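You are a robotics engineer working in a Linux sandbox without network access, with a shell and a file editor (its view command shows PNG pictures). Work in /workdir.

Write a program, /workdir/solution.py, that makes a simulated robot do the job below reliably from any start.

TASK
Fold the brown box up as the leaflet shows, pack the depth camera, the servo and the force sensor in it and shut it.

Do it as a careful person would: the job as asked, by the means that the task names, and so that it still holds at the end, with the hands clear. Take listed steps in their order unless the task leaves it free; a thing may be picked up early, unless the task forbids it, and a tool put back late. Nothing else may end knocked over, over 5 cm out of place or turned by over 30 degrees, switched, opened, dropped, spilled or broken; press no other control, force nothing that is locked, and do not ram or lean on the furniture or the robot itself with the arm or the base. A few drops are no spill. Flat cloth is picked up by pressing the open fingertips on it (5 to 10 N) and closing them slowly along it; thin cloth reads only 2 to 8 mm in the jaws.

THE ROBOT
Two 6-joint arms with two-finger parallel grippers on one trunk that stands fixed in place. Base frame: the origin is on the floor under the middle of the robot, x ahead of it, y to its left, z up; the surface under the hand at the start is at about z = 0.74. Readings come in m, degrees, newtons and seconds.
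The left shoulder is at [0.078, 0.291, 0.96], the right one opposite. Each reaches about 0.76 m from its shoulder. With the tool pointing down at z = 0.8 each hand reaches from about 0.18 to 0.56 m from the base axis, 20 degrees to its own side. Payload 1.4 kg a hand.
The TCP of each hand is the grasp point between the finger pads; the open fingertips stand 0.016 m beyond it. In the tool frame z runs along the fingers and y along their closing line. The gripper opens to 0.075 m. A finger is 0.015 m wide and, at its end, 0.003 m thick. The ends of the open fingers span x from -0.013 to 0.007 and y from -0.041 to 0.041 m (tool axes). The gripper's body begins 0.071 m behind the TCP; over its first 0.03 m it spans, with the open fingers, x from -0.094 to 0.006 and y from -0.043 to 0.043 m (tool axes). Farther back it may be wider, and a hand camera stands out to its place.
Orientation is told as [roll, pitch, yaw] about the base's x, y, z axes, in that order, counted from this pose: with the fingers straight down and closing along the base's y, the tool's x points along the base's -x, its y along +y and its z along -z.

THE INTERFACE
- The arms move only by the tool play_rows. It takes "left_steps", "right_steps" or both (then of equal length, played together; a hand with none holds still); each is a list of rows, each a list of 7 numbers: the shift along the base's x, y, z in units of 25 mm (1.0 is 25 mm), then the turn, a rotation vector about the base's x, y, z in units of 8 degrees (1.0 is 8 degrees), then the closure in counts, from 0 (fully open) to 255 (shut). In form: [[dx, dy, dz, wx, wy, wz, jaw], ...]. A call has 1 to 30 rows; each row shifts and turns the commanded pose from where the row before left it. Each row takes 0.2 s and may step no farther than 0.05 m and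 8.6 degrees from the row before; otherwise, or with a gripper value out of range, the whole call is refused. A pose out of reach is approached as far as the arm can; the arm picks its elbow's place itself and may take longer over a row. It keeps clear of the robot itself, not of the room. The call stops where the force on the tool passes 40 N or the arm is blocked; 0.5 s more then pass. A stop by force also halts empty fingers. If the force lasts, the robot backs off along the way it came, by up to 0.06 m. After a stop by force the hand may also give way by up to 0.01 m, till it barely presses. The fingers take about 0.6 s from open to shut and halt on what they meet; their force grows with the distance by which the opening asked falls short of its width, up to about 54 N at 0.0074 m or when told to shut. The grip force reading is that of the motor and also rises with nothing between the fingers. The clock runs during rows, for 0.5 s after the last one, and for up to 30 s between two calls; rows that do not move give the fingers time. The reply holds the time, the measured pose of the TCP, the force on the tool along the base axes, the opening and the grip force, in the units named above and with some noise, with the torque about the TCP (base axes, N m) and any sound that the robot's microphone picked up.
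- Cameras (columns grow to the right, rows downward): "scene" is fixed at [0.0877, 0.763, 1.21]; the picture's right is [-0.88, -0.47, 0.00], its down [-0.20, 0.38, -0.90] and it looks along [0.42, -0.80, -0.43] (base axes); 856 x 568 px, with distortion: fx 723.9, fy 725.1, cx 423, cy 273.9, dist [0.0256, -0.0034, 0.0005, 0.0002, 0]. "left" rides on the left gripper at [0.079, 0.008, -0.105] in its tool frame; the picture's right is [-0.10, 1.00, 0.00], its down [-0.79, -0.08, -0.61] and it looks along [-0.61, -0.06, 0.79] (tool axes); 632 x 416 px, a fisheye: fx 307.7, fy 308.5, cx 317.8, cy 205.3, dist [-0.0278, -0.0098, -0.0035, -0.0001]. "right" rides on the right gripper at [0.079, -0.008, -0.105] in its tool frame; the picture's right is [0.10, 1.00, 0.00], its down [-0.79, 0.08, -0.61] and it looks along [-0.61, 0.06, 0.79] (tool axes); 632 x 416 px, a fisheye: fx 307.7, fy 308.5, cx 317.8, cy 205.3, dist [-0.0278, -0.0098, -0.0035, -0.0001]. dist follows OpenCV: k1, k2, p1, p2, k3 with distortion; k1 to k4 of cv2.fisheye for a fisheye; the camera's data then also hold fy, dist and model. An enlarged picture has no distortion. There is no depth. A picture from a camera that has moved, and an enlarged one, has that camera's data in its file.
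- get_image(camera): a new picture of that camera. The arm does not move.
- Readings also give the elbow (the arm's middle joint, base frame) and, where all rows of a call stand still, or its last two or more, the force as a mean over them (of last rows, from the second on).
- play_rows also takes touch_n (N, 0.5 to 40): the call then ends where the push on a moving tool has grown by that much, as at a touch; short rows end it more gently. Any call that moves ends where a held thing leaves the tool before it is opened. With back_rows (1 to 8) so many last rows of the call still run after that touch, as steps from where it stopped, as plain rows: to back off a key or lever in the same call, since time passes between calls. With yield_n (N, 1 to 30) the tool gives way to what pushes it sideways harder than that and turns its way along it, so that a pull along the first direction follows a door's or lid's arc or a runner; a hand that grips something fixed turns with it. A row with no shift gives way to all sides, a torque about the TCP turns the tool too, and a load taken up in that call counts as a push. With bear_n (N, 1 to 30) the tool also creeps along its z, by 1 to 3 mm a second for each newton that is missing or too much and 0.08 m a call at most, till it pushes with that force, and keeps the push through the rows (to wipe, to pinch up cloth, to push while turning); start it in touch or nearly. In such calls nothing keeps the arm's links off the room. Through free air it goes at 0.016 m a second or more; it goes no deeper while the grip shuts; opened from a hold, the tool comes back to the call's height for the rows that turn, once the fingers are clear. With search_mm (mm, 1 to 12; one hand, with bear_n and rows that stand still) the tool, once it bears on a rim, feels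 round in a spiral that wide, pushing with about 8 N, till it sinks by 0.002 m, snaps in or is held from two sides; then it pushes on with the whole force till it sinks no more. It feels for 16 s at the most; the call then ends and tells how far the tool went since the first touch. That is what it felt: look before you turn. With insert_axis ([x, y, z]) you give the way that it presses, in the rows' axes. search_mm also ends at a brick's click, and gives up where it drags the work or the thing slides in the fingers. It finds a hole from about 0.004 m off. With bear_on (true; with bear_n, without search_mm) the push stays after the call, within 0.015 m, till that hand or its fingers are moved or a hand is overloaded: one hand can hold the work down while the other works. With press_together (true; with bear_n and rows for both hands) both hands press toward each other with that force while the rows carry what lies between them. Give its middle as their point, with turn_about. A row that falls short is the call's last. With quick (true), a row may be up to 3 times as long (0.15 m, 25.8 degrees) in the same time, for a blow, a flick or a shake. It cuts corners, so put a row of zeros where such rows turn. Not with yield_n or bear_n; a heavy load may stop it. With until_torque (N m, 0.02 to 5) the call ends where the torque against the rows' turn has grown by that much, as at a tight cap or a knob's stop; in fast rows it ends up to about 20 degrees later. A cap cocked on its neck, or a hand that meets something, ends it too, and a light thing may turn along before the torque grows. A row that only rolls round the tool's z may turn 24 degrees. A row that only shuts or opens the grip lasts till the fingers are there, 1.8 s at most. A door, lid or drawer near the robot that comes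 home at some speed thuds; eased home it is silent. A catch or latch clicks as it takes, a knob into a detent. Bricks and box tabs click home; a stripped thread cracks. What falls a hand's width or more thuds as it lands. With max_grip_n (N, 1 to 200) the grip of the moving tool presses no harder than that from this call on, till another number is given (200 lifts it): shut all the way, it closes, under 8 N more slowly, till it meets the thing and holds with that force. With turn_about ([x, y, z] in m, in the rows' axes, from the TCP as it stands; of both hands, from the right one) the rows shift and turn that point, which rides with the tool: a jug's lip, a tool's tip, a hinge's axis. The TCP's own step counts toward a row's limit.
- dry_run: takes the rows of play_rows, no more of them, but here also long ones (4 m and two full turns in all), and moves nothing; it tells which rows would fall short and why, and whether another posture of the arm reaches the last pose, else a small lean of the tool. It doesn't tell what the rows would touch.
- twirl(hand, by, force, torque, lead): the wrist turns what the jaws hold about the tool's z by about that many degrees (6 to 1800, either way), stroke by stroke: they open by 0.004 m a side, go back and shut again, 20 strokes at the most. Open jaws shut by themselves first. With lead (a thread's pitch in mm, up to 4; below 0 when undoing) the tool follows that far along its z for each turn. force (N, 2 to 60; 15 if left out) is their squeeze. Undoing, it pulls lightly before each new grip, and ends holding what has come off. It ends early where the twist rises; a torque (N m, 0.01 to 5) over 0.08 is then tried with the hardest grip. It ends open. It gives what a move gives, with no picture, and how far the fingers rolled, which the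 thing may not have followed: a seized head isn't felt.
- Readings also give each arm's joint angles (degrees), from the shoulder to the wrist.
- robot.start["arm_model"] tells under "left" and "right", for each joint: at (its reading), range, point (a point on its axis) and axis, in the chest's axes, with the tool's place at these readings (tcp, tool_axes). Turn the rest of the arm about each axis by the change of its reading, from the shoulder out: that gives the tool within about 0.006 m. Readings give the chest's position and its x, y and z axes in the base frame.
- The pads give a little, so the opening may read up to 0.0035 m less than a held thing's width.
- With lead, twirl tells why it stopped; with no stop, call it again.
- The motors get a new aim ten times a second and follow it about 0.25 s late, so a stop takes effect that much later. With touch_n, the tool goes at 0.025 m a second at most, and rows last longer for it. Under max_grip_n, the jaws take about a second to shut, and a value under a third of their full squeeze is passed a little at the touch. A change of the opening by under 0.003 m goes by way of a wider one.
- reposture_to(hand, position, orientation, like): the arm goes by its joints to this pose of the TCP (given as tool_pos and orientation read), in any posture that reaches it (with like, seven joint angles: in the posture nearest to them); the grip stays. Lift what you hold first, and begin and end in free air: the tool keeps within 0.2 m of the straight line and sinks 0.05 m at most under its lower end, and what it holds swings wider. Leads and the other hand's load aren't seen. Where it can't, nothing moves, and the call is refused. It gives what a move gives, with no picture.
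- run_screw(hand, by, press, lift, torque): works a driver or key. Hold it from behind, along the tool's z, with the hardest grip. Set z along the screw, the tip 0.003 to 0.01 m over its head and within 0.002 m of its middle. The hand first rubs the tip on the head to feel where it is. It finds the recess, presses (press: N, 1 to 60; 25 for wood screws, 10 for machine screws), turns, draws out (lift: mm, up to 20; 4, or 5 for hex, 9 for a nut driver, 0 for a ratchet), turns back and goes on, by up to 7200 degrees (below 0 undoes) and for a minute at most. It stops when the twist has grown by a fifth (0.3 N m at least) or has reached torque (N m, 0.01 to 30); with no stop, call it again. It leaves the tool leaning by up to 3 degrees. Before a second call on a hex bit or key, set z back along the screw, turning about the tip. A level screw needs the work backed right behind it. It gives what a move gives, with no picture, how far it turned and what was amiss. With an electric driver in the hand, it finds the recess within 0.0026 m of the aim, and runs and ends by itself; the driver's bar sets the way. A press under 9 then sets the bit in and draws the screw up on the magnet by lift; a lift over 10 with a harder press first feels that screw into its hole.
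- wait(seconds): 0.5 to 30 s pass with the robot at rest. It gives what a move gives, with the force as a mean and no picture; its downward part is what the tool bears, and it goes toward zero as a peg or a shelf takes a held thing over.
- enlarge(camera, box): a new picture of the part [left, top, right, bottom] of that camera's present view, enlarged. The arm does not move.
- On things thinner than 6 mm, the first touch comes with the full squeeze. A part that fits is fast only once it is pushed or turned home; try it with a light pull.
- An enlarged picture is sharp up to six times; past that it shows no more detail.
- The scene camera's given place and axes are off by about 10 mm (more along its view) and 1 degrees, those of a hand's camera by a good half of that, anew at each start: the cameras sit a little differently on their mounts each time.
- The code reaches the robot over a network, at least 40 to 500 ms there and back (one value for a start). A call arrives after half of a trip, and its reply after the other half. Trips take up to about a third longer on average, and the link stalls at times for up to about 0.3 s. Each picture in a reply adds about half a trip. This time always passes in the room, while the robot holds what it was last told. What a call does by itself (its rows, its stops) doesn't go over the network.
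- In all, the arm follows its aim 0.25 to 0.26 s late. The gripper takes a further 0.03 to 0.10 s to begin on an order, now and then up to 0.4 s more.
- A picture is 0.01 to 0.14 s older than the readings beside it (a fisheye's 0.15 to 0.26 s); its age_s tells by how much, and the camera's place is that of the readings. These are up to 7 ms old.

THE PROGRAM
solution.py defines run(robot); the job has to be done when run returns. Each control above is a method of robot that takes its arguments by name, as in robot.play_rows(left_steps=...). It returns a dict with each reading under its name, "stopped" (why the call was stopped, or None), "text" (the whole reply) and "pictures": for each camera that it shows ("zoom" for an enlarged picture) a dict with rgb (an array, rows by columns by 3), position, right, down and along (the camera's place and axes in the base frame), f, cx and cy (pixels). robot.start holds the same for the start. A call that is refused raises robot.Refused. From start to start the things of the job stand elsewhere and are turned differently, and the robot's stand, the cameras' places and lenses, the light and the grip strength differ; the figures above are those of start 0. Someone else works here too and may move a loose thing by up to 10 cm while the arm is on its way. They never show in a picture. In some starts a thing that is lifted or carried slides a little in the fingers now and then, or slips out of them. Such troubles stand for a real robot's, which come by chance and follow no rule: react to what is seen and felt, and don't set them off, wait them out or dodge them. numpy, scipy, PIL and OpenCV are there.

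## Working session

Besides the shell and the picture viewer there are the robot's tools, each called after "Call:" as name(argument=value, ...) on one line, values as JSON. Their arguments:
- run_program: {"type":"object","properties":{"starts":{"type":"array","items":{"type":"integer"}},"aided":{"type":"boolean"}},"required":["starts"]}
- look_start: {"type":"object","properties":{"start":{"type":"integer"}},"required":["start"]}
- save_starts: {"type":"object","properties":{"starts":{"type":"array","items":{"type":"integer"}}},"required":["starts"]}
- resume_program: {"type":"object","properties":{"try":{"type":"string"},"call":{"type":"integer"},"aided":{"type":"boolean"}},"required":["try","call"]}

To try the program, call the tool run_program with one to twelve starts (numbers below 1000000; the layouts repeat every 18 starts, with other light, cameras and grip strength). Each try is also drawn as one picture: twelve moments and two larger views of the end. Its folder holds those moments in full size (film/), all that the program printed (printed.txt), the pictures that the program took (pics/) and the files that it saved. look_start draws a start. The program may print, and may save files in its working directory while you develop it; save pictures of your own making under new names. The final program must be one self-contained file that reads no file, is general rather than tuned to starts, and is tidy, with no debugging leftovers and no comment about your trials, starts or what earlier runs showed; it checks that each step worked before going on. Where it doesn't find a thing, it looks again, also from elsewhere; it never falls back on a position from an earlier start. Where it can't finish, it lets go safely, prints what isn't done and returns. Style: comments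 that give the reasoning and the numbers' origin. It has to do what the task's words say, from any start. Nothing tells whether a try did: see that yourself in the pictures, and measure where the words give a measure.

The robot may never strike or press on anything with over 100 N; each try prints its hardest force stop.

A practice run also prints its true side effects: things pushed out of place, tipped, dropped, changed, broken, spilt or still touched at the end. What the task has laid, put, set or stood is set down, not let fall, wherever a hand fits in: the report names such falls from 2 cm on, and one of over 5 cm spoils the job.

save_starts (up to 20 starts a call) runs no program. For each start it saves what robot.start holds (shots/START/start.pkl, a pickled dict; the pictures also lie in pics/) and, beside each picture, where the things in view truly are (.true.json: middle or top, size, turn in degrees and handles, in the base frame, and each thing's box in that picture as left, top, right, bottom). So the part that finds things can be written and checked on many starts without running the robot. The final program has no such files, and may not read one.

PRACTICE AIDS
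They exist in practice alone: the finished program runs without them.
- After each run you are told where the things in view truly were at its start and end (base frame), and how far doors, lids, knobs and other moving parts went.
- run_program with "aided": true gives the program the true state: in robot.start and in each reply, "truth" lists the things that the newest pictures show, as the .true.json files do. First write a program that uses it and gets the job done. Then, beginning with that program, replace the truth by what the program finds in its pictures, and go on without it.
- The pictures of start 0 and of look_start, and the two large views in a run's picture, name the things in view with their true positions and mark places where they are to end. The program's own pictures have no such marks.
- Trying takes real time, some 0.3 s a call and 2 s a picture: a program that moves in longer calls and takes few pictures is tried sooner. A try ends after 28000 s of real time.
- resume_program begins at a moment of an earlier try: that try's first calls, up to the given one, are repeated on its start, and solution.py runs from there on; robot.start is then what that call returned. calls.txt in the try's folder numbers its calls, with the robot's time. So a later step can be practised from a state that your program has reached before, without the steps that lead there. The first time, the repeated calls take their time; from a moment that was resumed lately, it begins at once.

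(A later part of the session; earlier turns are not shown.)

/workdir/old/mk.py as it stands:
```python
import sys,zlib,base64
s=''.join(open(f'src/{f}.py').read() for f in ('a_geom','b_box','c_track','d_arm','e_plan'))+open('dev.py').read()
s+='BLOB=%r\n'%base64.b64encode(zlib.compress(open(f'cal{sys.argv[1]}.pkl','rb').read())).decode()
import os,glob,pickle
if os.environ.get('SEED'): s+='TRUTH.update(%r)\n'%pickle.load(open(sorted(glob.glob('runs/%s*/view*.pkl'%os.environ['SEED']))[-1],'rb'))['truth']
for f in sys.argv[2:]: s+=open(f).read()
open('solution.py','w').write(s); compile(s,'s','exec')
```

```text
start 8: the program ran to its end; ended at 680 s after 482 calls; force stops 4, the hardest at 40 N; side effects: none; picture: runs/062_start8/film.png
truly, at the start (base frame, m): brown box middle [0.519, 0.061, 0.741], turned -154.0 degrees; depth camera middle [0.641, -0.317, 0.75], turned 135.0 degrees; brown box inside top [0.52, 0.059, 0.743], turned -154.0 degrees; servo middle [0.43, 0.274, 0.75], turned -47.0 degrees; force sensor middle [0.315, 0.235, 0.749], turned 98.0 degrees; brown box right front ear middle [0.375, 0.095, 0.741], turned to -0.0 degrees (shut 90.0, open 0.0); brown box inner wall middle [0.456, 0.189, 0.741], turned to 0.0 degrees (shut 90.0, open 0.0); brown box wall top middle [0.467, 0.166, 0.741], turned to -0.0 degrees (shut 90.0, open 0.0); brown box right side middle [0.416, 0.01, 0.741], turned to 0.0 degrees (shut 90.0, open 0.0); brown box right back ear middle [0.457, -0.071, 0.741], turned to 0.0 degrees (shut 90.0, open 0.0); brown box front wall middle [0.479, 0.143, 0.741], turned to -0.0 degrees (shut 90.0, open 0.0); brown box right lid wing middle [0.505, -0.148, 0.741], turned to 0.0 degrees (shut 90.0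, open 0.0); brown box left front ear middle [0.58, 0.196, 0.741], turned to -0.0 degrees (shut 90.0, open 0.0); brown box back wall middle [0.559, -0.022, 0.741], turned to -0.0 degrees (shut 90.0, open 0.0); brown box lid middle [0.597, -0.099, 0.741], turned to -0.0 degrees (shut 90.0, open 0.0); brown box left side middle [0.622, 0.111, 0.741], turned to 0.0 degrees (shut 90.0, open 0.0)
truly, at the end (base frame, m): brown box middle [0.448, 0.134, 0.741], turned -167.0 degrees; depth camera middle [0.641, -0.317, 0.75], turned 135.0 degrees; brown box inside top [0.448, 0.132, 0.743], turned -167.0 degrees; servo middle [0.425, 0.382, 0.75], turned -46.0 degrees; force sensor middle [0.281, 0.34, 0.749], turned 98.0 degrees; brown box back wall middle [0.469, 0.045, 0.742], turned to 0.0 degrees (shut 90.0, open 0.0); brown box right side middle [0.339, 0.108, 0.752], turned to 28.0 degrees (shut 90.0, open 0.0); brown box front wall middle [0.426, 0.223, 0.742], turned to 0.4 degrees (shut 90.0, open 0.0); brown box wall top middle [0.42, 0.248, 0.742], turned to 0.1 degrees (shut 90.0, open 0.0); brown box left side middle [0.559, 0.16, 0.742], turned to 0.3 degrees (shut 90.0, open 0.0); brown box right back ear middle [0.36, 0.019, 0.752], turned to 0.0 degrees (shut 90.0, open 0.0); brown box right front ear middle [0.317, 0.2, 0.752], turned to 0.0 degrees (shut 90.0, open 0.0); brown box inner wall middle [0.414, 0.273, 0.742], turned to -0.1 degrees (shut 90.0, open 0.0); brown box left back ear middle [0.58, 0.072, 0.742], turned to 0.5 degrees (shut 90.0, open 0.0); brown box left front ear middle [0.537, 0.252, 0.742], turned to 0.2 degrees (shut 90.0, open 0.0); brown box lid middle [0.489, -0.04, 0.742], turned to -0.0 degrees (shut 90.0, open 0.0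)
truly, parts that move: brown box right front ear turns from 90 (shut) to 0 (open) degrees: -0 at the start, -0 to 0.1 on the way, 0 at the end; brown box inner wall turns from 90 (shut) to 0 (open) degrees: 0 at the start, -0.1 to 0 on the way, -0.1 at the end; brown box wall top turns from 90 (shut) to 0 (open) degrees: -0 at the start, -0 to 0.8 on the way, 0.1 at the end; brown box right side turns from 90 (shut) to 0 (open) degrees: 0 at the start, 0 to 53.1 on the way, 28 at the end; brown box right back ear turns from 90 (shut) to 0 (open) degrees: 0 at the start, 0 to 0.1 on the way, 0 at the end; brown box front wall turns from 90 (shut) to 0 (open) degrees: -0 at the start, -0.1 to 0.9 on the way, 0.4 at the end; brown box right lid wing turns from 90 (shut) to 0 (open) degrees: 0 at the start, 0 to 0.4 on the way, 0.3 at the end; brown box left front ear turns from 90 (shut) to 0 (open) degrees: -0 at the start, -0 to 0.3 on the way, 0.2 at the end

start 11: the program ran to its end; ended at 1158 s after 767 calls; force stops 1, the hardest at 40 N; side effects: none; picture: runs/062_start11/film.png
truly, at the start (base frame, m): brown box middle [0.453, -0.004, 0.741], turned -24.0 degrees; depth camera middle [0.295, -0.354, 0.75], turned -50.0 degrees; brown box inside top [0.453, -0.002, 0.743], turned -24.0 degrees; servo middle [0.266, 0.202, 0.75], turned 32.0 degrees; force sensor middle [0.45, 0.329, 0.749], turned -95.0 degrees; brown box left back ear middle [0.385, 0.126, 0.741], turned to 0.0 degrees (shut 90.0, open 0.0); brown box left side middle [0.348, 0.042, 0.741], turned to 0.0 degrees (shut 90.0, open 0.0); brown box left front ear middle [0.31, -0.044, 0.741], turned to -0.0 degrees (shut 90.0, open 0.0); brown box inner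 wall middle [0.395, -0.135, 0.741], turned to 0.0 degrees (shut 90.0, open 0.0); brown box left lid wing middle [0.43, 0.204, 0.741], turned to 0.0 degrees (shut 90.0, open 0.0); brown box wall top middle [0.406, -0.111, 0.741], turned to -0.0 degrees (shut 90.0, open 0.0); brown box front wall middle [0.416, -0.088, 0.741], turned to -0.0 degrees (shut 90.0, open 0.0); brown box back wall middle [0.489, 0.081, 0.741], turned to -0.0 degrees (shut 90.0, open 0.0); brown box lid middle [0.524, 0.16, 0.741], turned to -0.0 degrees (shut 90.0, open 0.0); brown box right front ear middle [0.52, -0.136, 0.741], turned to -0.0 degrees (shut 90.0, open 0.0); brown box lid flap middle [0.557, 0.235, 0.741], turned to 0.0 degrees (shut 90.0, open 0.0)
truly, at the end (base frame, m): brown box middle [0.44, -0.072, 0.741], turned -2.0 degrees; depth camera middle [0.295, -0.354, 0.75], turned -50.0 degrees; brown box inside top [0.44, -0.07, 0.743], turned -2.0 degrees; servo middle [0.284, 0.262, 0.75], turned 31.0 degrees; force sensor middle [0.45, 0.329, 0.749], turned -95.0 degrees; brown box left side middle [0.329, -0.068, 0.752], turned to 28.8 degrees (shut 90.0, open 0.0); brown box front wall middle [0.437, -0.163, 0.742], turned to 0.3 degrees (shut 90.0, open 0.0); brown box back wall middle [0.443, 0.02, 0.742], turned to 0.1 degrees (shut 90.0, open 0.0); brown box right side middle [0.535, -0.074, 0.764], turned to 81.4 degrees (shut 90.0, open 0.0); brown box wall top middle [0.437, -0.189, 0.742], turned to 0.1 degrees (shut 90.0, open 0.0); brown box left front ear middle [0.326, -0.163, 0.752], turned to 0.1 degrees (shut 90.0, open 0.0); brown box left back ear middle [0.332, 0.023, 0.752], turned to 0.2 degrees (shut 90.0, open 0.0); brown box right front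 ear middle [0.532, -0.168, 0.764], turned to 0.1 degrees (shut 90.0, open 0.0); brown box right back ear middle [0.537, 0.017, 0.764], turned to 0.2 degrees (shut 90.0, open 0.0); brown box inner wall middle [0.436, -0.215, 0.742], turned to -0.1 degrees (shut 90.0, open 0.0); brown box lid middle [0.445, 0.107, 0.742], turned to -0.2 degrees (shut 90.0, open 0.0)
truly, parts that move: brown box left back ear turns from 90 (shut) to 0 (open) degrees: 0 at the start, 0 to 0.3 on the way, 0.2 at the end; brown box left side turns from 90 (shut) to 0 (open) degrees: 0 at the start, 0 to 54.8 on the way, 28.8 at the end; brown box left front ear turns from 90 (shut) to 0 (open) degrees: -0 at the start, -0 to 0.4 on the way, 0.1 at the end; brown box inner wall turns from 90 (shut) to 0 (open) degrees: 0 at the start, -0.1 to 0 on the way, -0.1 at the end; brown box left lid wing turns from 90 (shut) to 0 (open) degrees: 0 at the start, 0 to 0.3 on the way, 0.2 at the end; brown box wall top turns from 90 (shut) to 0 (open) degrees: -0 at the start, -0 to 0.9 on the way, 0.1 at the end; brown box front wall turns from 90 (shut) to 0 (open) degrees: -0 at the start, -0.1 to 1.1 on the way, 0.3 at the end; brown box back wall turns from 90 (shut) to 0 (open) degrees: -0 at the start, -0.3 to 0.3 on the way, 0.1 at the end

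start 12: the program ran to its end; ended at 909 s after 493 calls; force stops 1, the hardest at 40 N; side effects: none; picture: runs/062_start12/film.png
truly, at the start (base frame, m): brown box middle [0.445, -0.088, 0.741], turned 174.0 degrees; depth camera middle [0.4, -0.495, 0.75], turned -95.0 degrees; brown box inside top [0.445, -0.09, 0.743], turned 174.0 degrees; servo middle [0.335, 0.106, 0.75], turned 89.0 degrees; force sensor middle [0.442, 0.105, 0.749], turned -168.0 degrees; brown box right front ear middle [0.341, 0.017, 0.741], turned to -0.0 degrees (shut 90.0, open 0.0); brown box inner wall middle [0.46, 0.054, 0.741], turned to 0.0 degrees (shut 90.0, open 0.0); brown box wall top middle [0.457, 0.029, 0.741], turned to -0.0 degrees (shut 90.0, open 0.0); brown box front wall middle [0.455, 0.003, 0.741], turned to -0.0 degrees (shut 90.0, open 0.0); brown box right side middle [0.331, -0.076, 0.741], turned to 0.0 degrees (shut 90.0, open 0.0); brown box right back ear middle [0.322, -0.167, 0.741], turned to 0.0 degrees (shut 90.0, open 0.0); brown box right lid wing middle [0.323, -0.257, 0.741], turned to 0.0 degrees (shut 90.0, open 0.0); brown box back wall middle [0.436, -0.179, 0.741], turned to -0.0 degrees (shut 90.0, open 0.0); brown box left front ear middle [0.568, -0.006, 0.741], turned to -0.0 degrees (shut 90.0, open 0.0); brown box lid middle [0.427, -0.265, 0.741], turned to -0.0 degrees (shut 90.0, open 0.0); brown box left side middle [0.559, -0.1, 0.741], turned to 0.0 degrees (shut 90.0, open 0.0)
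truly, at the end (base frame, m): brown box middle [0.407, 0.061, 0.742], turned 180.0 degrees; depth camera middle [0.4, -0.495, 0.75], turned -95.0 degrees; brown box inside top [0.407, 0.059, 0.743], turned 180.0 degrees; servo middle [0.348, 0.316, 0.75], turned 88.0 degrees; brown box right side middle [0.296, 0.061, 0.753], turned to 30.8 degrees (shut 90.0, open 0.0); brown box front wall middle [0.407, 0.153, 0.742], turned to 0.5 degrees (shut 90.0, open 0.0); brown box back wall middle [0.407, -0.031, 0.742], turned to 0.1 degrees (shut 90.0, open 0.0); brown box right front ear middle [0.296, 0.155, 0.753], turned to 0.0 degrees (shut 90.0, open 0.0); brown box right back ear middle [0.296, -0.03, 0.753], turned to 0.4 degrees (shut 90.0, open 0.0); brown box wall top middle [0.407, 0.179, 0.742], turned to 0.0 degrees (shut 90.0, open 0.0); brown box inner wall middle [0.407, 0.204, 0.742], turned to 0.1 degrees (shut 90.0, open 0.0); brown box left side middle [0.521, 0.061, 0.742], turned to 0.2 degrees (shut 90.0, open 0.0); brown box left front ear middle [0.521, 0.155, 0.742], turned to 0.2 degrees (shut 90.0, open 0.0); brown box left back ear middle [0.521, -0.03, 0.742], turned to 0.1 degrees (shut 90.0, open 0.0); brown box lid middle [0.407, -0.117, 0.742], turned to -0.2 degrees (shut 90.0, open 0.0); brown box right lid wing middle [0.303, -0.12, 0.742], turned to 0.4 degrees (shut 90.0, open 0.0)
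truly, parts that move: brown box right front ear turns from 90 (shut) to 0 (open) degrees: -0 at the start, -0 to 0.1 on the way, 0 at the end; brown box inner wall turns from 90 (shut) to 0 (open) degrees: 0 at the start, 0 to 0.2 on the way, 0.1 at the end; brown box wall top turns from 90 (shut) to 0 (open) degrees: -0 at the start, -0 to 1.3 on the way, 0 at the end; brown box front wall turns from 90 (shut) to 0 (open) degrees: -0 at the start, -0.2 to 0.8 on the way, 0.5 at the end; brown box right side turns from 90 (shut) to 0 (open) degrees: 0 at the start, 0 to 62.2 on the way, 30.8 at the end; brown box right back ear turns from 90 (shut) to 0 (open) degrees: 0 at the start, 0 to 0.6 on the way, 0.4 at the end; brown box right lid wing turns from 90 (shut) to 0 (open) degrees: 0 at the start, 0 to 0.5 on the way, 0.4 at the end; brown box back wall turns from 90 (shut) to 0 (open) degrees: -0 at the start, -0.3 to 0.3 on the way, 0.1 at the end

start 15: the program ran to its end; ended at 1425 s after 808 calls; force stops 5, the hardest at 40 N; side effects: none; picture: runs/062_start15/film.png
truly, at the start (base frame, m): brown box middle [0.471, 0.121, 0.741], turned 149.0 degrees; depth camera middle [0.448, -0.325, 0.75], turned 0.0 degrees; brown box inside top [0.471, 0.12, 0.743], turned 149.0 degrees; servo middle [0.664, 0.267, 0.75], turned -82.0 degrees; force sensor middle [0.397, 0.31, 0.749], turned -55.0 degrees; brown box right side middle [0.374, 0.18, 0.741], turned to 0.0 degrees (shut 90.0, open 0.0); brown box right front ear middle [0.422, 0.261, 0.741], turned to -0.0 degrees (shut 90.0, open 0.0); brown box right back ear middle [0.327, 0.102, 0.741], turned to 0.0 degrees (shut 90.0, open 0.0); brown box right lid wing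 middle [0.289, 0.02, 0.741], turned to 0.0 degrees (shut 90.0, open 0.0); brown box lid flap middle [0.337, -0.102, 0.741], turned to 0.0 degrees (shut 90.0, open 0.0); brown box lid middle [0.379, -0.032, 0.741], turned to -0.0 degrees (shut 90.0, open 0.0); brown box front wall middle [0.519, 0.2, 0.741], turned to -0.0 degrees (shut 90.0, open 0.0); brown box back wall middle [0.424, 0.043, 0.741], turned to -0.0 degrees (shut 90.0, open 0.0); brown box wall top middle [0.532, 0.222, 0.741], turned to -0.0 degrees (shut 90.0, open 0.0); brown box inner wall middle [0.545, 0.244, 0.741], turned to 0.0 degrees (shut 90.0, open 0.0); brown box left lid wing middle [0.467, -0.087, 0.741], turned to 0.0 degrees (shut 90.0, open 0.0)
truly, at the end (base frame, m): brown box middle [0.449, 0.067, 0.741], turned -180.0 degrees; depth camera middle [0.448, -0.325, 0.75], turned 0.0 degrees; brown box inside top [0.449, 0.065, 0.743], turned -180.0 degrees; servo middle [0.664, 0.267, 0.75], turned -82.0 degrees; force sensor middle [0.399, 0.343, 0.749], turned -55.0 degrees; brown box front wall middle [0.449, 0.158, 0.742], turned to 0.9 degrees (shut 90.0, open 0.0); brown box wall top middle [0.449, 0.184, 0.742], turned to -0.0 degrees (shut 90.0, open 0.0); brown box left front ear middle [0.56, 0.161, 0.752], turned to 0.1 degrees (shut 90.0, open 0.0); brown box left side middle [0.56, 0.067, 0.752], turned to 27.5 degrees (shut 90.0, open 0.0); brown box inner wall middle [0.449, 0.21, 0.743], turned to -0.1 degrees (shut 90.0, open 0.0); brown box right front ear middle [0.354, 0.161, 0.764], turned to 0.1 degrees (shut 90.0, open 0.0); brown box right side middle [0.354, 0.067, 0.764], turned to 81.2 degrees (shut 90.0, open 0.0); brown box back wall middle [0.449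, -0.025, 0.742], turned to 0.1 degrees (shut 90.0, open 0.0); brown box left back ear middle [0.56, -0.024, 0.752], turned to 0.1 degrees (shut 90.0, open 0.0); brown box right back ear middle [0.354, -0.024, 0.764], turned to 0.1 degrees (shut 90.0, open 0.0); brown box lid middle [0.449, -0.112, 0.742], turned to -0.1 degrees (shut 90.0, open 0.0)
truly, parts that move: brown box right side turns from 90 (shut) to 0 (open) degrees: 0 at the start, 0 to 138.7 on the way, 81.2 at the end; brown box right front ear turns from 90 (shut) to 0 (open) degrees: -0 at the start, -8.9 to 0.2 on the way, 0.1 at the end; brown box right back ear turns from 90 (shut) to 0 (open) degrees: 0 at the start, -8.9 to 0.2 on the way, 0.1 at the end; brown box right lid wing turns from 90 (shut) to 0 (open) degrees: 0 at the start, 0 to 0.5 on the way, 0.5 at the end; brown box lid flap turns from 90 (shut) to 0 (open) degrees: 0 at the start, 0 to 0.3 on the way, 0.3 at the end; brown box lid turns from 90 (shut) to 0 (open) degrees: -0 at the start, -0.2 to 0.2 on the way, -0.1 at the end; brown box front wall turns from 90 (shut) to 0 (open) degrees: -0 at the start, -0.1 to 1.2 on the way, 0.9 at the end; brown box back wall turns from 90 (shut) to 0 (open) degrees: -0 at the start, -0.2 to 0.3 on the way, 0.1 at the end

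start 16: the program ran to its end; ended at 780 s after 479 calls; force stops 5, the hardest at 40 N; side effects: none; picture: runs/062_start16/film.png
truly, at the start (base frame, m): brown box middle [0.427, -0.07, 0.741], turned -154.0 degrees; depth camera middle [0.444, -0.382, 0.75], turned 73.0 degrees; brown box inside top [0.427, -0.071, 0.743], turned -154.0 degrees; servo middle [0.357, 0.274, 0.75], turned 71.0 degrees; force sensor middle [0.479, 0.184, 0.749], turned -102.0 degrees; brown box right side middle [0.324, -0.119, 0.741], turned to 0.0 degrees (shut 90.0, open 0.0); brown box right back ear middle [0.364, -0.201, 0.741], turned to 0.0 degrees (shut 90.0, open 0.0); brown box right front ear middle [0.283, -0.034, 0.741], turned to -0.0 degrees (shut 90.0, open 0.0); brown box right lid wing middle [0.412, -0.278, 0.741], turned to 0.0 degrees (shut 90.0, open 0.0); brown box back wall middle [0.466, -0.152, 0.741], turned to -0.0 degrees (shut 90.0, open 0.0); brown box front wall middle [0.387, 0.013, 0.741], turned to -0.0 degrees (shut 90.0, open 0.0); brown box wall top middle [0.376, 0.037, 0.741], turned to -0.0 degrees (shut 90.0, open 0.0); brown box lid middle [0.504, -0.23, 0.741], turned to -0.0 degrees (shut 90.0, open 0.0); brown box inner wall middle [0.365, 0.059, 0.741], turned to 0.0 degrees (shut 90.0, open 0.0); brown box left side middle [0.53, -0.02, 0.741], turned to 0.0 degrees (shut 90.0, open 0.0); brown box left back ear middle [0.569, -0.102, 0.741], turned to 0.0 degrees (shut 90.0, open 0.0)
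truly, at the end (base frame, m): brown box middle [0.39, 0.074, 0.742], turned -180.0 degrees; depth camera middle [0.444, -0.382, 0.75], turned 73.0 degrees; brown box inside top [0.39, 0.072, 0.743], turned -180.0 degrees; servo middle [0.352, 0.323, 0.75], turned 70.0 degrees; force sensor middle [0.475, 0.322, 0.749], turned -101.0 degrees; brown box back wall middle [0.391, -0.018, 0.742], turned to 0.0 degrees (shut 90.0, open 0.0); brown box right side middle [0.278, 0.073, 0.75], turned to 22.7 degrees (shut 90.0, open 0.0); brown box front wall middle [0.389, 0.166, 0.742], turned to 0.4 degrees (shut 90.0, open 0.0); brown box wall top middle [0.389, 0.192, 0.742], turned to 0.3 degrees (shut 90.0, open 0.0); brown box left side middle [0.504, 0.075, 0.742], turned to 0.4 degrees (shut 90.0, open 0.0); brown box right back ear middle [0.279, -0.018, 0.75], turned to 0.1 degrees (shut 90.0, open 0.0); brown box right front ear middle [0.277, 0.167, 0.75], turned to 0.0 degrees (shut 90.0, open 0.0); brown box inner wall middle [0.389, 0.217, 0.742], turned to -0.1 degrees (shut 90.0, open 0.0); brown box left back ear middle [0.505, -0.016, 0.742], turned to 0.3 degrees (shut 90.0, open 0.0); brown box left front ear middle [0.503, 0.169, 0.742], turned to 0.3 degrees (shut 90.0, open 0.0); brown box lid middle [0.392, -0.104, 0.742], turned to -0.0 degrees (shut 90.0, open 0.0)
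truly, parts that move: brown box right side turns from 90 (shut) to 0 (open) degrees: 0 at the start, 0 to 45.2 on the way, 22.7 at the end; brown box right back ear turns from 90 (shut) to 0 (open) degrees: 0 at the start, 0 to 0.1 on the way, 0.1 at the end; brown box right front ear turns from 90 (shut) to 0 (open) degrees: -0 at the start, -0 to 0.1 on the way, 0 at the end; brown box right lid wing turns from 90 (shut) to 0 (open) degrees: 0 at the start, 0 to 0.4 on the way, 0.3 at the end; brown box back wall turns from 90 (shut) to 0 (open) degrees: -0 at the start, -0.3 to 0.3 on the way, 0 at the end; brown box front wall turns from 90 (shut) to 0 (open) degrees: -0 at the start, -0.1 to 0.4 on the way, 0.4 at the end; brown box wall top turns from 90 (shut) to 0 (open) degrees: -0 at the start, -0 to 1.3 on the way, 0.3 at the end; brown box lid turns from 90 (shut) to 0 (open) degrees: -0 at the start, -0.2 to 0.2 on the way, -0 at the end

start 17: the program ran to its end; ended at 983 s after 506 calls; force stops 0; side effects: none; picture: runs/062_start17/film.png
truly, at the start (base frame, m): brown box middle [0.486, 0.037, 0.741], turned 153.0 degrees; depth camera middle [0.566, -0.294, 0.75], turned 173.0 degrees; brown box inside top [0.485, 0.036, 0.743], turned 153.0 degrees; servo middle [0.688, 0.246, 0.75], turned 53.0 degrees; force sensor middle [0.47, 0.269, 0.749], turned -67.0 degrees; brown box right lid wing middle [0.311, -0.077, 0.741], turned to 0.0 degrees (shut 90.0, open 0.0); brown box lid middle [0.405, -0.122, 0.741], turned to -0.0 degrees (shut 90.0, open 0.0); brown box right front ear middle [0.427, 0.173, 0.741], turned to -0.0 degrees (shut 90.0, open 0.0); brown box lid flap middle [0.367, -0.195, 0.741],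 turned to 0.0 degrees (shut 90.0, open 0.0); brown box right back ear middle [0.343, 0.008, 0.741], turned to 0.0 degrees (shut 90.0, open 0.0); brown box right side middle [0.384, 0.089, 0.741], turned to 0.0 degrees (shut 90.0, open 0.0); brown box back wall middle [0.444, -0.045, 0.741], turned to -0.0 degrees (shut 90.0, open 0.0); brown box left lid wing middle [0.496, -0.171, 0.741], turned to 0.0 degrees (shut 90.0, open 0.0); brown box front wall middle [0.527, 0.119, 0.741], turned to -0.0 degrees (shut 90.0, open 0.0); brown box wall top middle [0.539, 0.142, 0.741], turned to -0.0 degrees (shut 90.0, open 0.0); brown box inner wall middle [0.551, 0.165, 0.741], turned to 0.0 degrees (shut 90.0, open 0.0)
truly, at the end (base frame, m): brown box middle [0.409, 0.07, 0.741], turned 176.0 degrees; depth camera middle [0.566, -0.294, 0.75], turned 173.0 degrees; brown box inside top [0.409, 0.068, 0.743], turned 176.0 degrees; servo middle [0.688, 0.246, 0.75], turned 53.0 degrees; force sensor middle [0.481, 0.32, 0.749], turned -70.0 degrees; brown box back wall middle [0.402, -0.022, 0.742], turned to 0.1 degrees (shut 90.0, open 0.0); brown box front wall middle [0.416, 0.161, 0.742], turned to 0.3 degrees (shut 90.0, open 0.0); brown box right side middle [0.298, 0.078, 0.751], turned to 24.8 degrees (shut 90.0, open 0.0); brown box wall top middle [0.418, 0.187, 0.742], turned to 0.4 degrees (shut 90.0, open 0.0); brown box left side middle [0.523, 0.061, 0.742], turned to 0.2 degrees (shut 90.0, open 0.0); brown box right back ear middle [0.291, -0.013, 0.751], turned to -0.0 degrees (shut 90.0, open 0.0); brown box right front ear middle [0.305, 0.172, 0.751], turned to -0.0 degrees (shut 90.0, open 0.0); brown box inner wall middle [0.42, 0.212, 0.742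], turned to -0.0 degrees (shut 90.0, open 0.0); brown box left back ear middle [0.516, -0.03, 0.742], turned to 0.3 degrees (shut 90.0, open 0.0); brown box left front ear middle [0.53, 0.155, 0.742], turned to 0.3 degrees (shut 90.0, open 0.0); brown box lid middle [0.396, -0.108, 0.742], turned to -0.1 degrees (shut 90.0, open 0.0)
truly, parts that move: brown box right lid wing turns from 90 (shut) to 0 (open) degrees: 0 at the start, 0 to 0.1 on the way, 0.1 at the end; brown box lid turns from 90 (shut) to 0 (open) degrees: -0 at the start, -0.2 to 0.1 on the way, -0.1 at the end; brown box right front ear turns from 90 (shut) to 0 (open) degrees: -0 at the start, -0 to 0.1 on the way, -0 at the end; brown box lid flap turns from 90 (shut) to 0 (open) degrees: 0 at the start, 0 to 0.3 on the way, 0.3 at the end; brown box right back ear turns from 90 (shut) to 0 (open) degrees: 0 at the start, 0 to 0 on the way, -0 at the end; brown box right side turns from 90 (shut) to 0 (open) degrees: 0 at the start, 0 to 48 on the way, 24.8 at the end; brown box back wall turns from 90 (shut) to 0 (open) degrees: -0 at the start, -0.1 to 0.2 on the way, 0.1 at the end; brown box left lid wing turns from 90 (shut) to 0 (open) degrees: 0 at the start, 0 to 0.1 on the way, 0.1 at the end

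start 20: the program ran to its end; ended at 722 s after 466 calls; force stops 3, the hardest at 40 N; side effects: none; picture: runs/062_start20/film.png
truly, at the start (base frame, m): brown box middle [0.456, 0.055, 0.741], turned -166.0 degrees; depth camera middle [0.454, -0.442, 0.75], turned 69.0 degrees; brown box inside top [0.456, 0.054, 0.743], turned -166.0 degrees; servo middle [0.433, 0.246, 0.75], turned -137.0 degrees; force sensor middle [0.553, 0.274, 0.749], turned -71.0 degrees; brown box right back ear middle [0.367, -0.06, 0.741], turned to 0.0 degrees (shut 90.0, open 0.0); brown box right front ear middle [0.323, 0.12, 0.741], turned to -0.0 degrees (shut 90.0, open 0.0); brown box wall top middle [0.428, 0.17, 0.741], turned to -0.0 degrees (shut 90.0, open 0.0); brown box inner wall middle [0.422, 0.194, 0.741], turned to 0.0 degrees (shut 90.0, open 0.0); brown box front wall middle [0.434, 0.144, 0.741], turned to -0.0 degrees (shut 90.0, open 0.0); brown box right lid wing middle [0.398, -0.145, 0.741], turned to 0.0 degrees (shut 90.0, open 0.0); brown box right side middle [0.345, 0.028, 0.741], turned to 0.0 degrees (shut 90.0, open 0.0); brown box back wall middle [0.478, -0.034, 0.741], turned to -0.0 degrees (shut 90.0, open 0.0); brown box lid middle [0.498, -0.118, 0.741], turned to -0.0 degrees (shut 90.0, open 0.0); brown box left front ear middle [0.544, 0.174, 0.741], turned to -0.0 degrees (shut 90.0, open 0.0); brown box lid flap middle [0.518, -0.197, 0.741], turned to 0.0 degrees (shut 90.0, open 0.0)
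truly, at the end (base frame, m): brown box middle [0.397, 0.068, 0.741], turned -176.0 degrees; depth camera middle [0.454, -0.442, 0.75], turned 69.0 degrees; brown box inside top [0.397, 0.066, 0.743], turned -176.0 degrees; servo middle [0.424, 0.326, 0.75], turned -137.0 degrees; force sensor middle [0.553, 0.274, 0.749], turned -71.0 degrees; brown box right side middle [0.285, 0.06, 0.751], turned to 24.3 degrees (shut 90.0, open 0.0); brown box back wall middle [0.404, -0.024, 0.742], turned to 0.0 degrees (shut 90.0, open 0.0); brown box front wall middle [0.391, 0.159, 0.742], turned to 0.2 degrees (shut 90.0, open 0.0); brown box wall top middle [0.389, 0.185, 0.742], turned to 0.1 degrees (shut 90.0, open 0.0); brown box right back ear middle [0.292, -0.031, 0.751], turned to 0.1 degrees (shut 90.0, open 0.0); brown box left side middle [0.511, 0.076, 0.742], turned to 0.5 degrees (shut 90.0, open 0.0); brown box right front ear middle [0.279, 0.154, 0.751], turned to -0.1 degrees (shut 90.0, open 0.0); brown box inner wall middle [0.387, 0.21, 0.742], turned to -0.1 degrees (shut 90.0, open 0.0); brown box left back ear middle [0.517, -0.015, 0.742], turned to 0.4 degrees (shut 90.0, open 0.0); brown box left front ear middle [0.504, 0.17, 0.742], turned to 0.1 degrees (shut 90.0, open 0.0); brown box lid middle [0.41, -0.11, 0.742], turned to -0.0 degrees (shut 90.0, open 0.0)
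truly, parts that move: brown box right back ear turns from 90 (shut) to 0 (open) degrees: 0 at the start, 0 to 0.1 on the way, 0.1 at the end; brown box right front ear turns from 90 (shut) to 0 (open) degrees: -0 at the start, -0.1 to 0.1 on the way, -0.1 at the end; brown box wall top turns from 90 (shut) to 0 (open) degrees: -0 at the start, -0 to 0.6 on the way, 0.1 at the end; brown box inner wall turns from 90 (shut) to 0 (open) degrees: 0 at the start, -0.1 to 0 on the way, -0.1 at the end; brown box front wall turns from 90 (shut) to 0 (open) degrees: -0 at the start, -0.1 to 0.4 on the way, 0.2 at the end; brown box right lid wing turns from 90 (shut) to 0 (open) degrees: 0 at the start, 0 to 0.4 on the way, 0.4 at the end; brown box right side turns from 90 (shut) to 0 (open) degrees: 0 at the start, 0 to 46.9 on the way, 24.3 at the end; brown box back wall turns from 90 (shut) to 0 (open) degrees: -0 at the start, -0.2 to 0.2 on the way, 0 at the end

start 22: the program ran to its end; ended at 903 s after 605 calls; force stops 0; side effects: none; picture: runs/062_start22/film.png
truly, at the start (base frame, m): brown box middle [0.378, -0.006, 0.741], turned -158.0 degrees; depth camera middle [0.317, -0.532, 0.75], turned 51.0 degrees; brown box inside top [0.379, -0.007, 0.743], turned -158.0 degrees; servo middle [0.435, 0.214, 0.75], turned 153.0 degrees; force sensor middle [0.311, 0.177, 0.749], turned 1.0 degrees; brown box wall top middle [0.334, 0.103, 0.741], turned to -0.0 degrees (shut 90.0, open 0.0); brown box inner wall middle [0.324, 0.127, 0.741], turned to 0.0 degrees (shut 90.0, open 0.0); brown box front wall middle [0.343, 0.079, 0.741], turned to -0.0 degrees (shut 90.0, open 0.0); brown box right lid wing middle [0.351, -0.213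, 0.741], turned to 0.0 degrees (shut 90.0, open 0.0); brown box right back ear middle [0.308, -0.133, 0.741], turned to 0.0 degrees (shut 90.0, open 0.0); brown box lid middle [0.446, -0.171, 0.741], turned to -0.0 degrees (shut 90.0, open 0.0); brown box back wall middle [0.413, -0.091, 0.741], turned to -0.0 degrees (shut 90.0, open 0.0); brown box right front ear middle [0.237, 0.038, 0.741], turned to -0.0 degrees (shut 90.0, open 0.0); brown box left front ear middle [0.448, 0.125, 0.741], turned to -0.0 degrees (shut 90.0, open 0.0); brown box lid flap middle [0.477, -0.246, 0.741], turned to 0.0 degrees (shut 90.0, open 0.0); brown box right side middle [0.273, -0.049, 0.741], turned to 0.0 degrees (shut 90.0, open 0.0)
truly, at the end (base frame, m): brown box middle [0.411, 0.055, 0.742], turned -174.0 degrees; depth camera middle [0.317, -0.532, 0.75], turned 51.0 degrees; brown box inside top [0.411, 0.053, 0.743], turned -174.0 degrees; servo middle [0.431, 0.321, 0.75], turned 152.0 degrees; force sensor middle [0.308, 0.322, 0.749], turned 1.0 degrees; brown box front wall middle [0.401, 0.146, 0.742], turned to 0.4 degrees (shut 90.0, open 0.0); brown box wall top middle [0.398, 0.172, 0.742], turned to 0.4 degrees (shut 90.0, open 0.0); brown box inner wall middle [0.395, 0.197, 0.742], turned to -0.1 degrees (shut 90.0, open 0.0); brown box right front ear middle [0.305, 0.138, 0.764], turned to -0.3 degrees (shut 90.0, open 0.0); brown box right side middle [0.316, 0.044, 0.764], turned to 80.1 degrees (shut 90.0, open 0.0); brown box left front ear middle [0.512, 0.161, 0.749], turned to 0.2 degrees (shut 90.0, open 0.0); brown box left side middle [0.523, 0.067, 0.749], turned to 19.5 degrees (shut 90.0, open 0.0); brown box back wall middle [0.421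, -0.037, 0.742], turned to -0.0 degrees (shut 90.0, open 0.0); brown box right back ear middle [0.326, -0.046, 0.764], turned to -0.3 degrees (shut 90.0, open 0.0); brown box left back ear middle [0.532, -0.024, 0.749], turned to 0.2 degrees (shut 90.0, open 0.0); brown box lid middle [0.43, -0.123, 0.742], turned to -0.0 degrees (shut 90.0, open 0.0)
truly, parts that move: brown box wall top turns from 90 (shut) to 0 (open) degrees: -0 at the start, -0 to 1.3 on the way, 0.4 at the end; brown box inner wall turns from 90 (shut) to 0 (open) degrees: 0 at the start, -0.1 to 0 on the way, -0.1 at the end; brown box front wall turns from 90 (shut) to 0 (open) degrees: -0 at the start, -0.1 to 1 on the way, 0.4 at the end; brown box right lid wing turns from 90 (shut) to 0 (open) degrees: 0 at the start, 0 to 0.2 on the way, 0.2 at the end; brown box right back ear turns from 90 (shut) to 0 (open) degrees: 0 at the start, -5.9 to 0.6 on the way, -0.3 at the end; brown box lid turns from 90 (shut) to 0 (open) degrees: -0 at the start, -0.4 to 0.2 on the way, -0 at the end; brown box back wall turns from 90 (shut) to 0 (open) degrees: -0 at the start, -0.3 to 0.4 on the way, -0 at the end; brown box right front ear turns from 90 (shut) to 0 (open) degrees: -0 at the start, -6 to 0.1 on the way, -0.3 at the end

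start 23: the program ran to its end; ended at 658 s after 463 calls; force stops 4, the hardest at 40 N; side effects: none; picture: runs/062_start23/film.png
truly, at the start (base frame, m): brown box middle [0.481, -0.017, 0.741], turned -177.0 degrees; depth camera middle [0.466, -0.436, 0.75], turned 124.0 degrees; brown box inside top [0.481, -0.019, 0.743], turned -177.0 degrees; servo middle [0.339, 0.165, 0.75], turned 53.0 degrees; force sensor middle [0.44, 0.283, 0.749], turned 101.0 degrees; brown box right front ear middle [0.362, 0.072, 0.741], turned to -0.0 degrees (shut 90.0, open 0.0); brown box right back ear middle [0.371, -0.114, 0.741], turned to 0.0 degrees (shut 90.0, open 0.0); brown box right side middle [0.367, -0.023, 0.741], turned to 0.0 degrees (shut 90.0, open 0.0); brown box right lid wing middle [0.385, -0.203, 0.741], turned to 0.0 degrees (shut 90.0, open 0.0); brown box inner wall middle [0.474, 0.126, 0.741], turned to 0.0 degrees (shut 90.0, open 0.0); brown box wall top middle [0.475, 0.1, 0.741], turned to -0.0 degrees (shut 90.0, open 0.0); brown box front wall middle [0.476, 0.074, 0.741], turned to -0.0 degrees (shut 90.0, open 0.0); brown box back wall middle [0.485, -0.109, 0.741], turned to -0.0 degrees (shut 90.0, open 0.0); brown box lid middle [0.489, -0.195, 0.741], turned to -0.0 degrees (shut 90.0, open 0.0); brown box lid flap middle [0.493, -0.277, 0.741], turned to 0.0 degrees (shut 90.0, open 0.0); brown box left front ear middle [0.59, 0.082, 0.741], turned to -0.0 degrees (shut 90.0, open 0.0)
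truly, at the end (base frame, m): brown box middle [0.404, 0.056, 0.741], turned -177.0 degrees; depth camera middle [0.466, -0.436, 0.75], turned 124.0 degrees; brown box inside top [0.404, 0.054, 0.743], turned -177.0 degrees; servo middle [0.368, 0.362, 0.75], turned 54.0 degrees; force sensor middle [0.47, 0.321, 0.749], turned 101.0 degrees; brown box back wall middle [0.408, -0.036, 0.742], turned to 0.0 degrees (shut 90.0, open 0.0); brown box right side middle [0.292, 0.051, 0.752], turned to 27.5 degrees (shut 90.0, open 0.0); brown box front wall middle [0.399, 0.148, 0.742], turned to 0.2 degrees (shut 90.0, open 0.0); brown box wall top middle [0.398, 0.173, 0.742], turned to 0.2 degrees (shut 90.0, open 0.0); brown box left side middle [0.518, 0.061, 0.742], turned to 0.4 degrees (shut 90.0, open 0.0); brown box right back ear middle [0.297, -0.04, 0.752], turned to 0.1 degrees (shut 90.0, open 0.0); brown box right front ear middle [0.288, 0.145, 0.752], turned to 0.0 degrees (shut 90.0, open 0.0); brown box inner wall middle [0.397, 0.199, 0.742], turned to -0.0 degrees (shut 90.0, open 0.0); brown box left back ear middle [0.522, -0.03, 0.742], turned to 0.5 degrees (shut 90.0, open 0.0); brown box left front ear middle [0.513, 0.155, 0.742], turned to 0.3 degrees (shut 90.0, open 0.0); brown box lid middle [0.412, -0.122, 0.742], turned to -0.0 degrees (shut 90.0, open 0.0)
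truly, parts that move: brown box right front ear turns from 90 (shut) to 0 (open) degrees: -0 at the start, -0 to 0.1 on the way, 0 at the end; brown box right back ear turns from 90 (shut) to 0 (open) degrees: 0 at the start, 0 to 0.2 on the way, 0.1 at the end; brown box right side turns from 90 (shut) to 0 (open) degrees: 0 at the start, 0 to 52.1 on the way, 27.5 at the end; brown box right lid wing turns from 90 (shut) to 0 (open) degrees: 0 at the start, 0 to 0.4 on the way, 0.4 at the end; brown box inner wall turns from 90 (shut) to 0 (open) degrees: 0 at the start, 0 to 0 on the way, -0 at the end; brown box wall top turns from 90 (shut) to 0 (open) degrees: -0 at the start, -0 to 0.8 on the way, 0.2 at the end; brown box front wall turns from 90 (shut) to 0 (open) degrees: -0 at the start, -0.1 to 0.4 on the way, 0.2 at the end; brown box back wall turns from 90 (shut) to 0 (open) degrees: -0 at the start, -0.4 to 0.2 on the way, 0 at the end
```

```bash
cd /workdir; ./bt 062_start0 0 480; ./bt 062_start17 0 480; ./bt 062_start12 0 500; ./bt 062_start22 0 600; grep -h "resync . travel\|resync left travel\|resync right travel" runs/062*/log.txt | head -5
```

```text
== 062_start0
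128 BITE [side 1] l[-1 0 0]: 66/10 65/15 64/14>5 64/14>10 63/17>14 63/15>17 63/12>22 59/5>25 59/3>28 59/7>32 57/6>36 56/4>39 54/5>42 54/3>45 75/0(-2)>21
180 BITE [side 1] l[-1 0 0]: 68/6 67/4>25 67/0>29 67/7>27 65/7>24 65/5>27 65/9 64/7>30 63/5>33 60/0>22 58/0 56/0 54/0 75/0(-2)
225 BITE [side 1] l[-1 0 0]: 72/1 67/10 67/8>26 66/4>31 65/6>35 64/10>40 63/5>44 62/4>40 61/4>33 57/0>23 56/0 54/0 52/0 50/0 75/0(-3)
275 BITE [side 1] l[-1 0 0]: STOP 75/0 73/0(-3)
300 BITE [side 1] l[-1 0 0]: 68/6 68/5>26 68/12 68/9>30 67/5>34 65/4>27 65/3>30 67/0>22 60/0 58/0 56/0 53/0 29/0 14/0(19) 75/0(-3)
354 BITE [side 1] l[-1 0 0]: 69/8 69/5>26 68/1>30 67/5>36 65/8>40 64/4>44 63/3>40 61/2>33 59/0>23 57/0 55/0 53/0 51/0 75/0(-3)
403 BITE [side 1] l[-1 0 0]: 69/10 68/6>27 68/3>31 68/12>27 67/10>31 66/6>35 66/2>39 62/0>23 60/0 58/0 56/0 54/0 25/0 14/0(18) 75/0(-4)
458 BITE [side 1] l[-1 0 0]: 70/10 69/6>27 68/3>32 67/5>36 66/7>41 65/2>45 64/4>50 63/4>46 60/0>38 57/0>25 55/0 54/0 25/0 14/0 75/0(-3)
== 062_start17
187 BITE [side 1] l[-1 0 45]: 69/19 68/18>5 68/17>9 68/15>14 68/13>19 66/12>23 63/8>26 62/5>30 61/9>33 60/6>37 60/3>41 58/7>44 57/4>48 75/0(-2)>24
259 BITE [side 1] l[-1 0 45]: 67/1 67/8 66/13>28 66/8>32 64/3>38 63/0>42 63/7>38 62/5>42 62/8>38 58/0>25 56/0 54/0 52/0 16/0 14/0(19) 75/0(-2)
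327 BITE [side 1] l[-1 0 45]: 68/0 67/14 67/11>30 66/6>34 65/2>39 64/6>28 65/11>26 64/9>29 61/0>23 59/0 57/0 54/0 53/0 28/0 14/0(19) 75/0(-3)
391 BITE [side 1] l[-1 0 45]: 70/9 69/7>27 68/2>32 67/4>29 68/11 67/11>32 66/7>36 63/0>25 61/0 59/0 57/0 55/0 15/0(19) 13/0(19) 74/0(-3)
458 BITE [side 1] l[-1 0 45]: 68/0 66/9 65/7>29 64/3>34 64/7>29 64/4>32 64/12>29 63/10>32 63/7>36 59/0>25 57/0 54/0 19/0(19) 14/0 14/0 75/0(-3)
== 062_start12
225 BITE [side 1] l[-1 0 0]: 67/8 63/9 62/16 62/15>5 62/14>8 60/15>13 60/13>17 55/0>2 75/0(-3)
280 BITE [side 1] l[-1 0 0]: 67/12 67/11>6 64/10>11 64/9>15 64/14>19 64/11>23 61/7>27 61/6>30 59/7>34 57/7>37 57/5>40 55/6>44 54/3>47 75/0(-2)>23
334 BITE [side 1] l[-1 0 0]: 69/11 69/9>27 68/5>31 67/1>36 67/12>25 66/10>28 66/7>31 63/0>24 62/0 60/0 58/0 34/0 14/0 14/0 75/0(-3)
395 BITE [side 1] l[-1 0 0]: 68/2 68/7>27 67/4>31 67/9>27 66/13>30 66/10>34 65/5>38 63/2>30 60/0>24 59/0 56/0 32/0 13/0 13/0 74/0(-2)
451 BITE [side 1] l[-1 0 0]: 70/8 69/6>28 70/14 69/10>32 68/6>37 65/1>32 65/8>24 62/0>23 61/0 59/0 56/0 33/0(19) 14/0 14/0 75/0(-2)
== 062_start22
138 BITE [side 1] l[-1 0 0]: 67/16 67/16>3 66/14>8 66/13>12 66/10>16 64/10>20 64/8>23 62/13>28 62/10>32 56/0>10 75/0(-2)
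179 BITE [side 1] l[-1 0 0]: 67/10 65/18 64/18>12 64/15>17 63/13>22 62/12>26 61/9>29 59/7>33 57/10>37 56/7>40 55/6>44 52/3>46 52/8>49 50/6>51 74/0(-2)>26
224 BITE [side 1] l[-1 0 0]: 70/11 69/7>30 68/8 68/5>34 68/14>27 67/12>30 67/7>34 66/9>28 62/0>26 35/0(19) 19/0 16/0 14/0 14/0 75/0(-2)
273 BITE [side 1] l[-1 0 0]: 70/12 69/9>30 68/4>34 66/2 66/8>27 65/5>31 65/2>35 64/6>39 62/6>43 60/8>46 59/3>50 58/4>54 58/3>57 75/0(-2)>30
316 BITE [side 1] l[-1 0 0]: 69/5>33 67/1>39 65/2>45 64/1>50 61/0>56 60/0>60 58/0>65 30/6>105 25/3>128 25/2 22/0>134 20/7>136 20/4 16/5>-5 75/0(-4)>81
367 BITE [side -1] l[-1 0 -45]: 66/10 65/18 65/17>3 65/16>8 65/14>12 62/11>16 62/10>20 62/14>24 57/0>6 75/0(-2)
409 BITE [side -1] l[-1 0 -45]: 66/15 66/13>11 66/15>15 66/13>20 65/13>25 60/0>7 75/0(-2)
443 BITE [side -1] l[-1 0 -45]: 65/6 62/8 60/9 59/8>10 59/15>15 59/13>18 58/10>23 55/4>26 55/9>29 54/7>33 53/7>36 50/4>38 49/7>40 46/0>17 75/0(-3)
486 BITE [side -1] l[1 10 -45]: 69/10 69/7>22 68/4>26 67/6>19 66/3>22 63/0>16 62/0 60/0 59/0 57/0 55/0 53/0 52/0 75/0(-3)
539 BITE [side -1] l[1 10 -45]: 70/10 69/8>21 69/5>26 68/2>30 67/6>34 66/2>39 62/0>18 61/0 61/0 59/0 57/0 54/0 53/0 75/0(-2)
584 BITE [side -1] l[1 10 -45]: 70/11 70/8>22 69/5>27 69/10>21 68/7>24 68/5>28 65/0>18 63/0 62/0 60/0 58/0 56/0 54/0 75/0(-3)
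```

```bash
cd /workdir && cat mk.py
```

```text
# mk.py final | mk.py [LAST] | mk.py LAST RUN_startN FIRST   (dev build; stops before stage LAST; resumes from saved state)
import sys,zlib,base64,glob,pickle,os
s=''.join(open(f).read() for f in sorted(glob.glob('src/*.py'))); a=sys.argv[1:]
if a[:1]!=['final']:
    st=None
    if len(a)>1:
        raw=open(f'runs/{a[1]}/state_{a[2]}.pkl','rb').read(); st=base64.b64encode(zlib.compress(raw)).decode(); c=pickle.loads(raw)['clock']
        print('resume call',[l.split()[0] for l in open(f'runs/{a[1]}/calls.txt') if l[0].isdigit() and float(l.split()[1])<=c+.12][-1])
    s+=open('dev.py').read()+'STATE,FIRST,LAST=%r,%r,%r\n'%(st,pickle.loads(raw).get('stage',a[2]) if st else 'lay_out',a[0] if a else 'end')
    if os.environ.get('X'): s+=open(os.environ['X']).read()
open('solution.py','w').write(s); compile(s,'s','exec')
```

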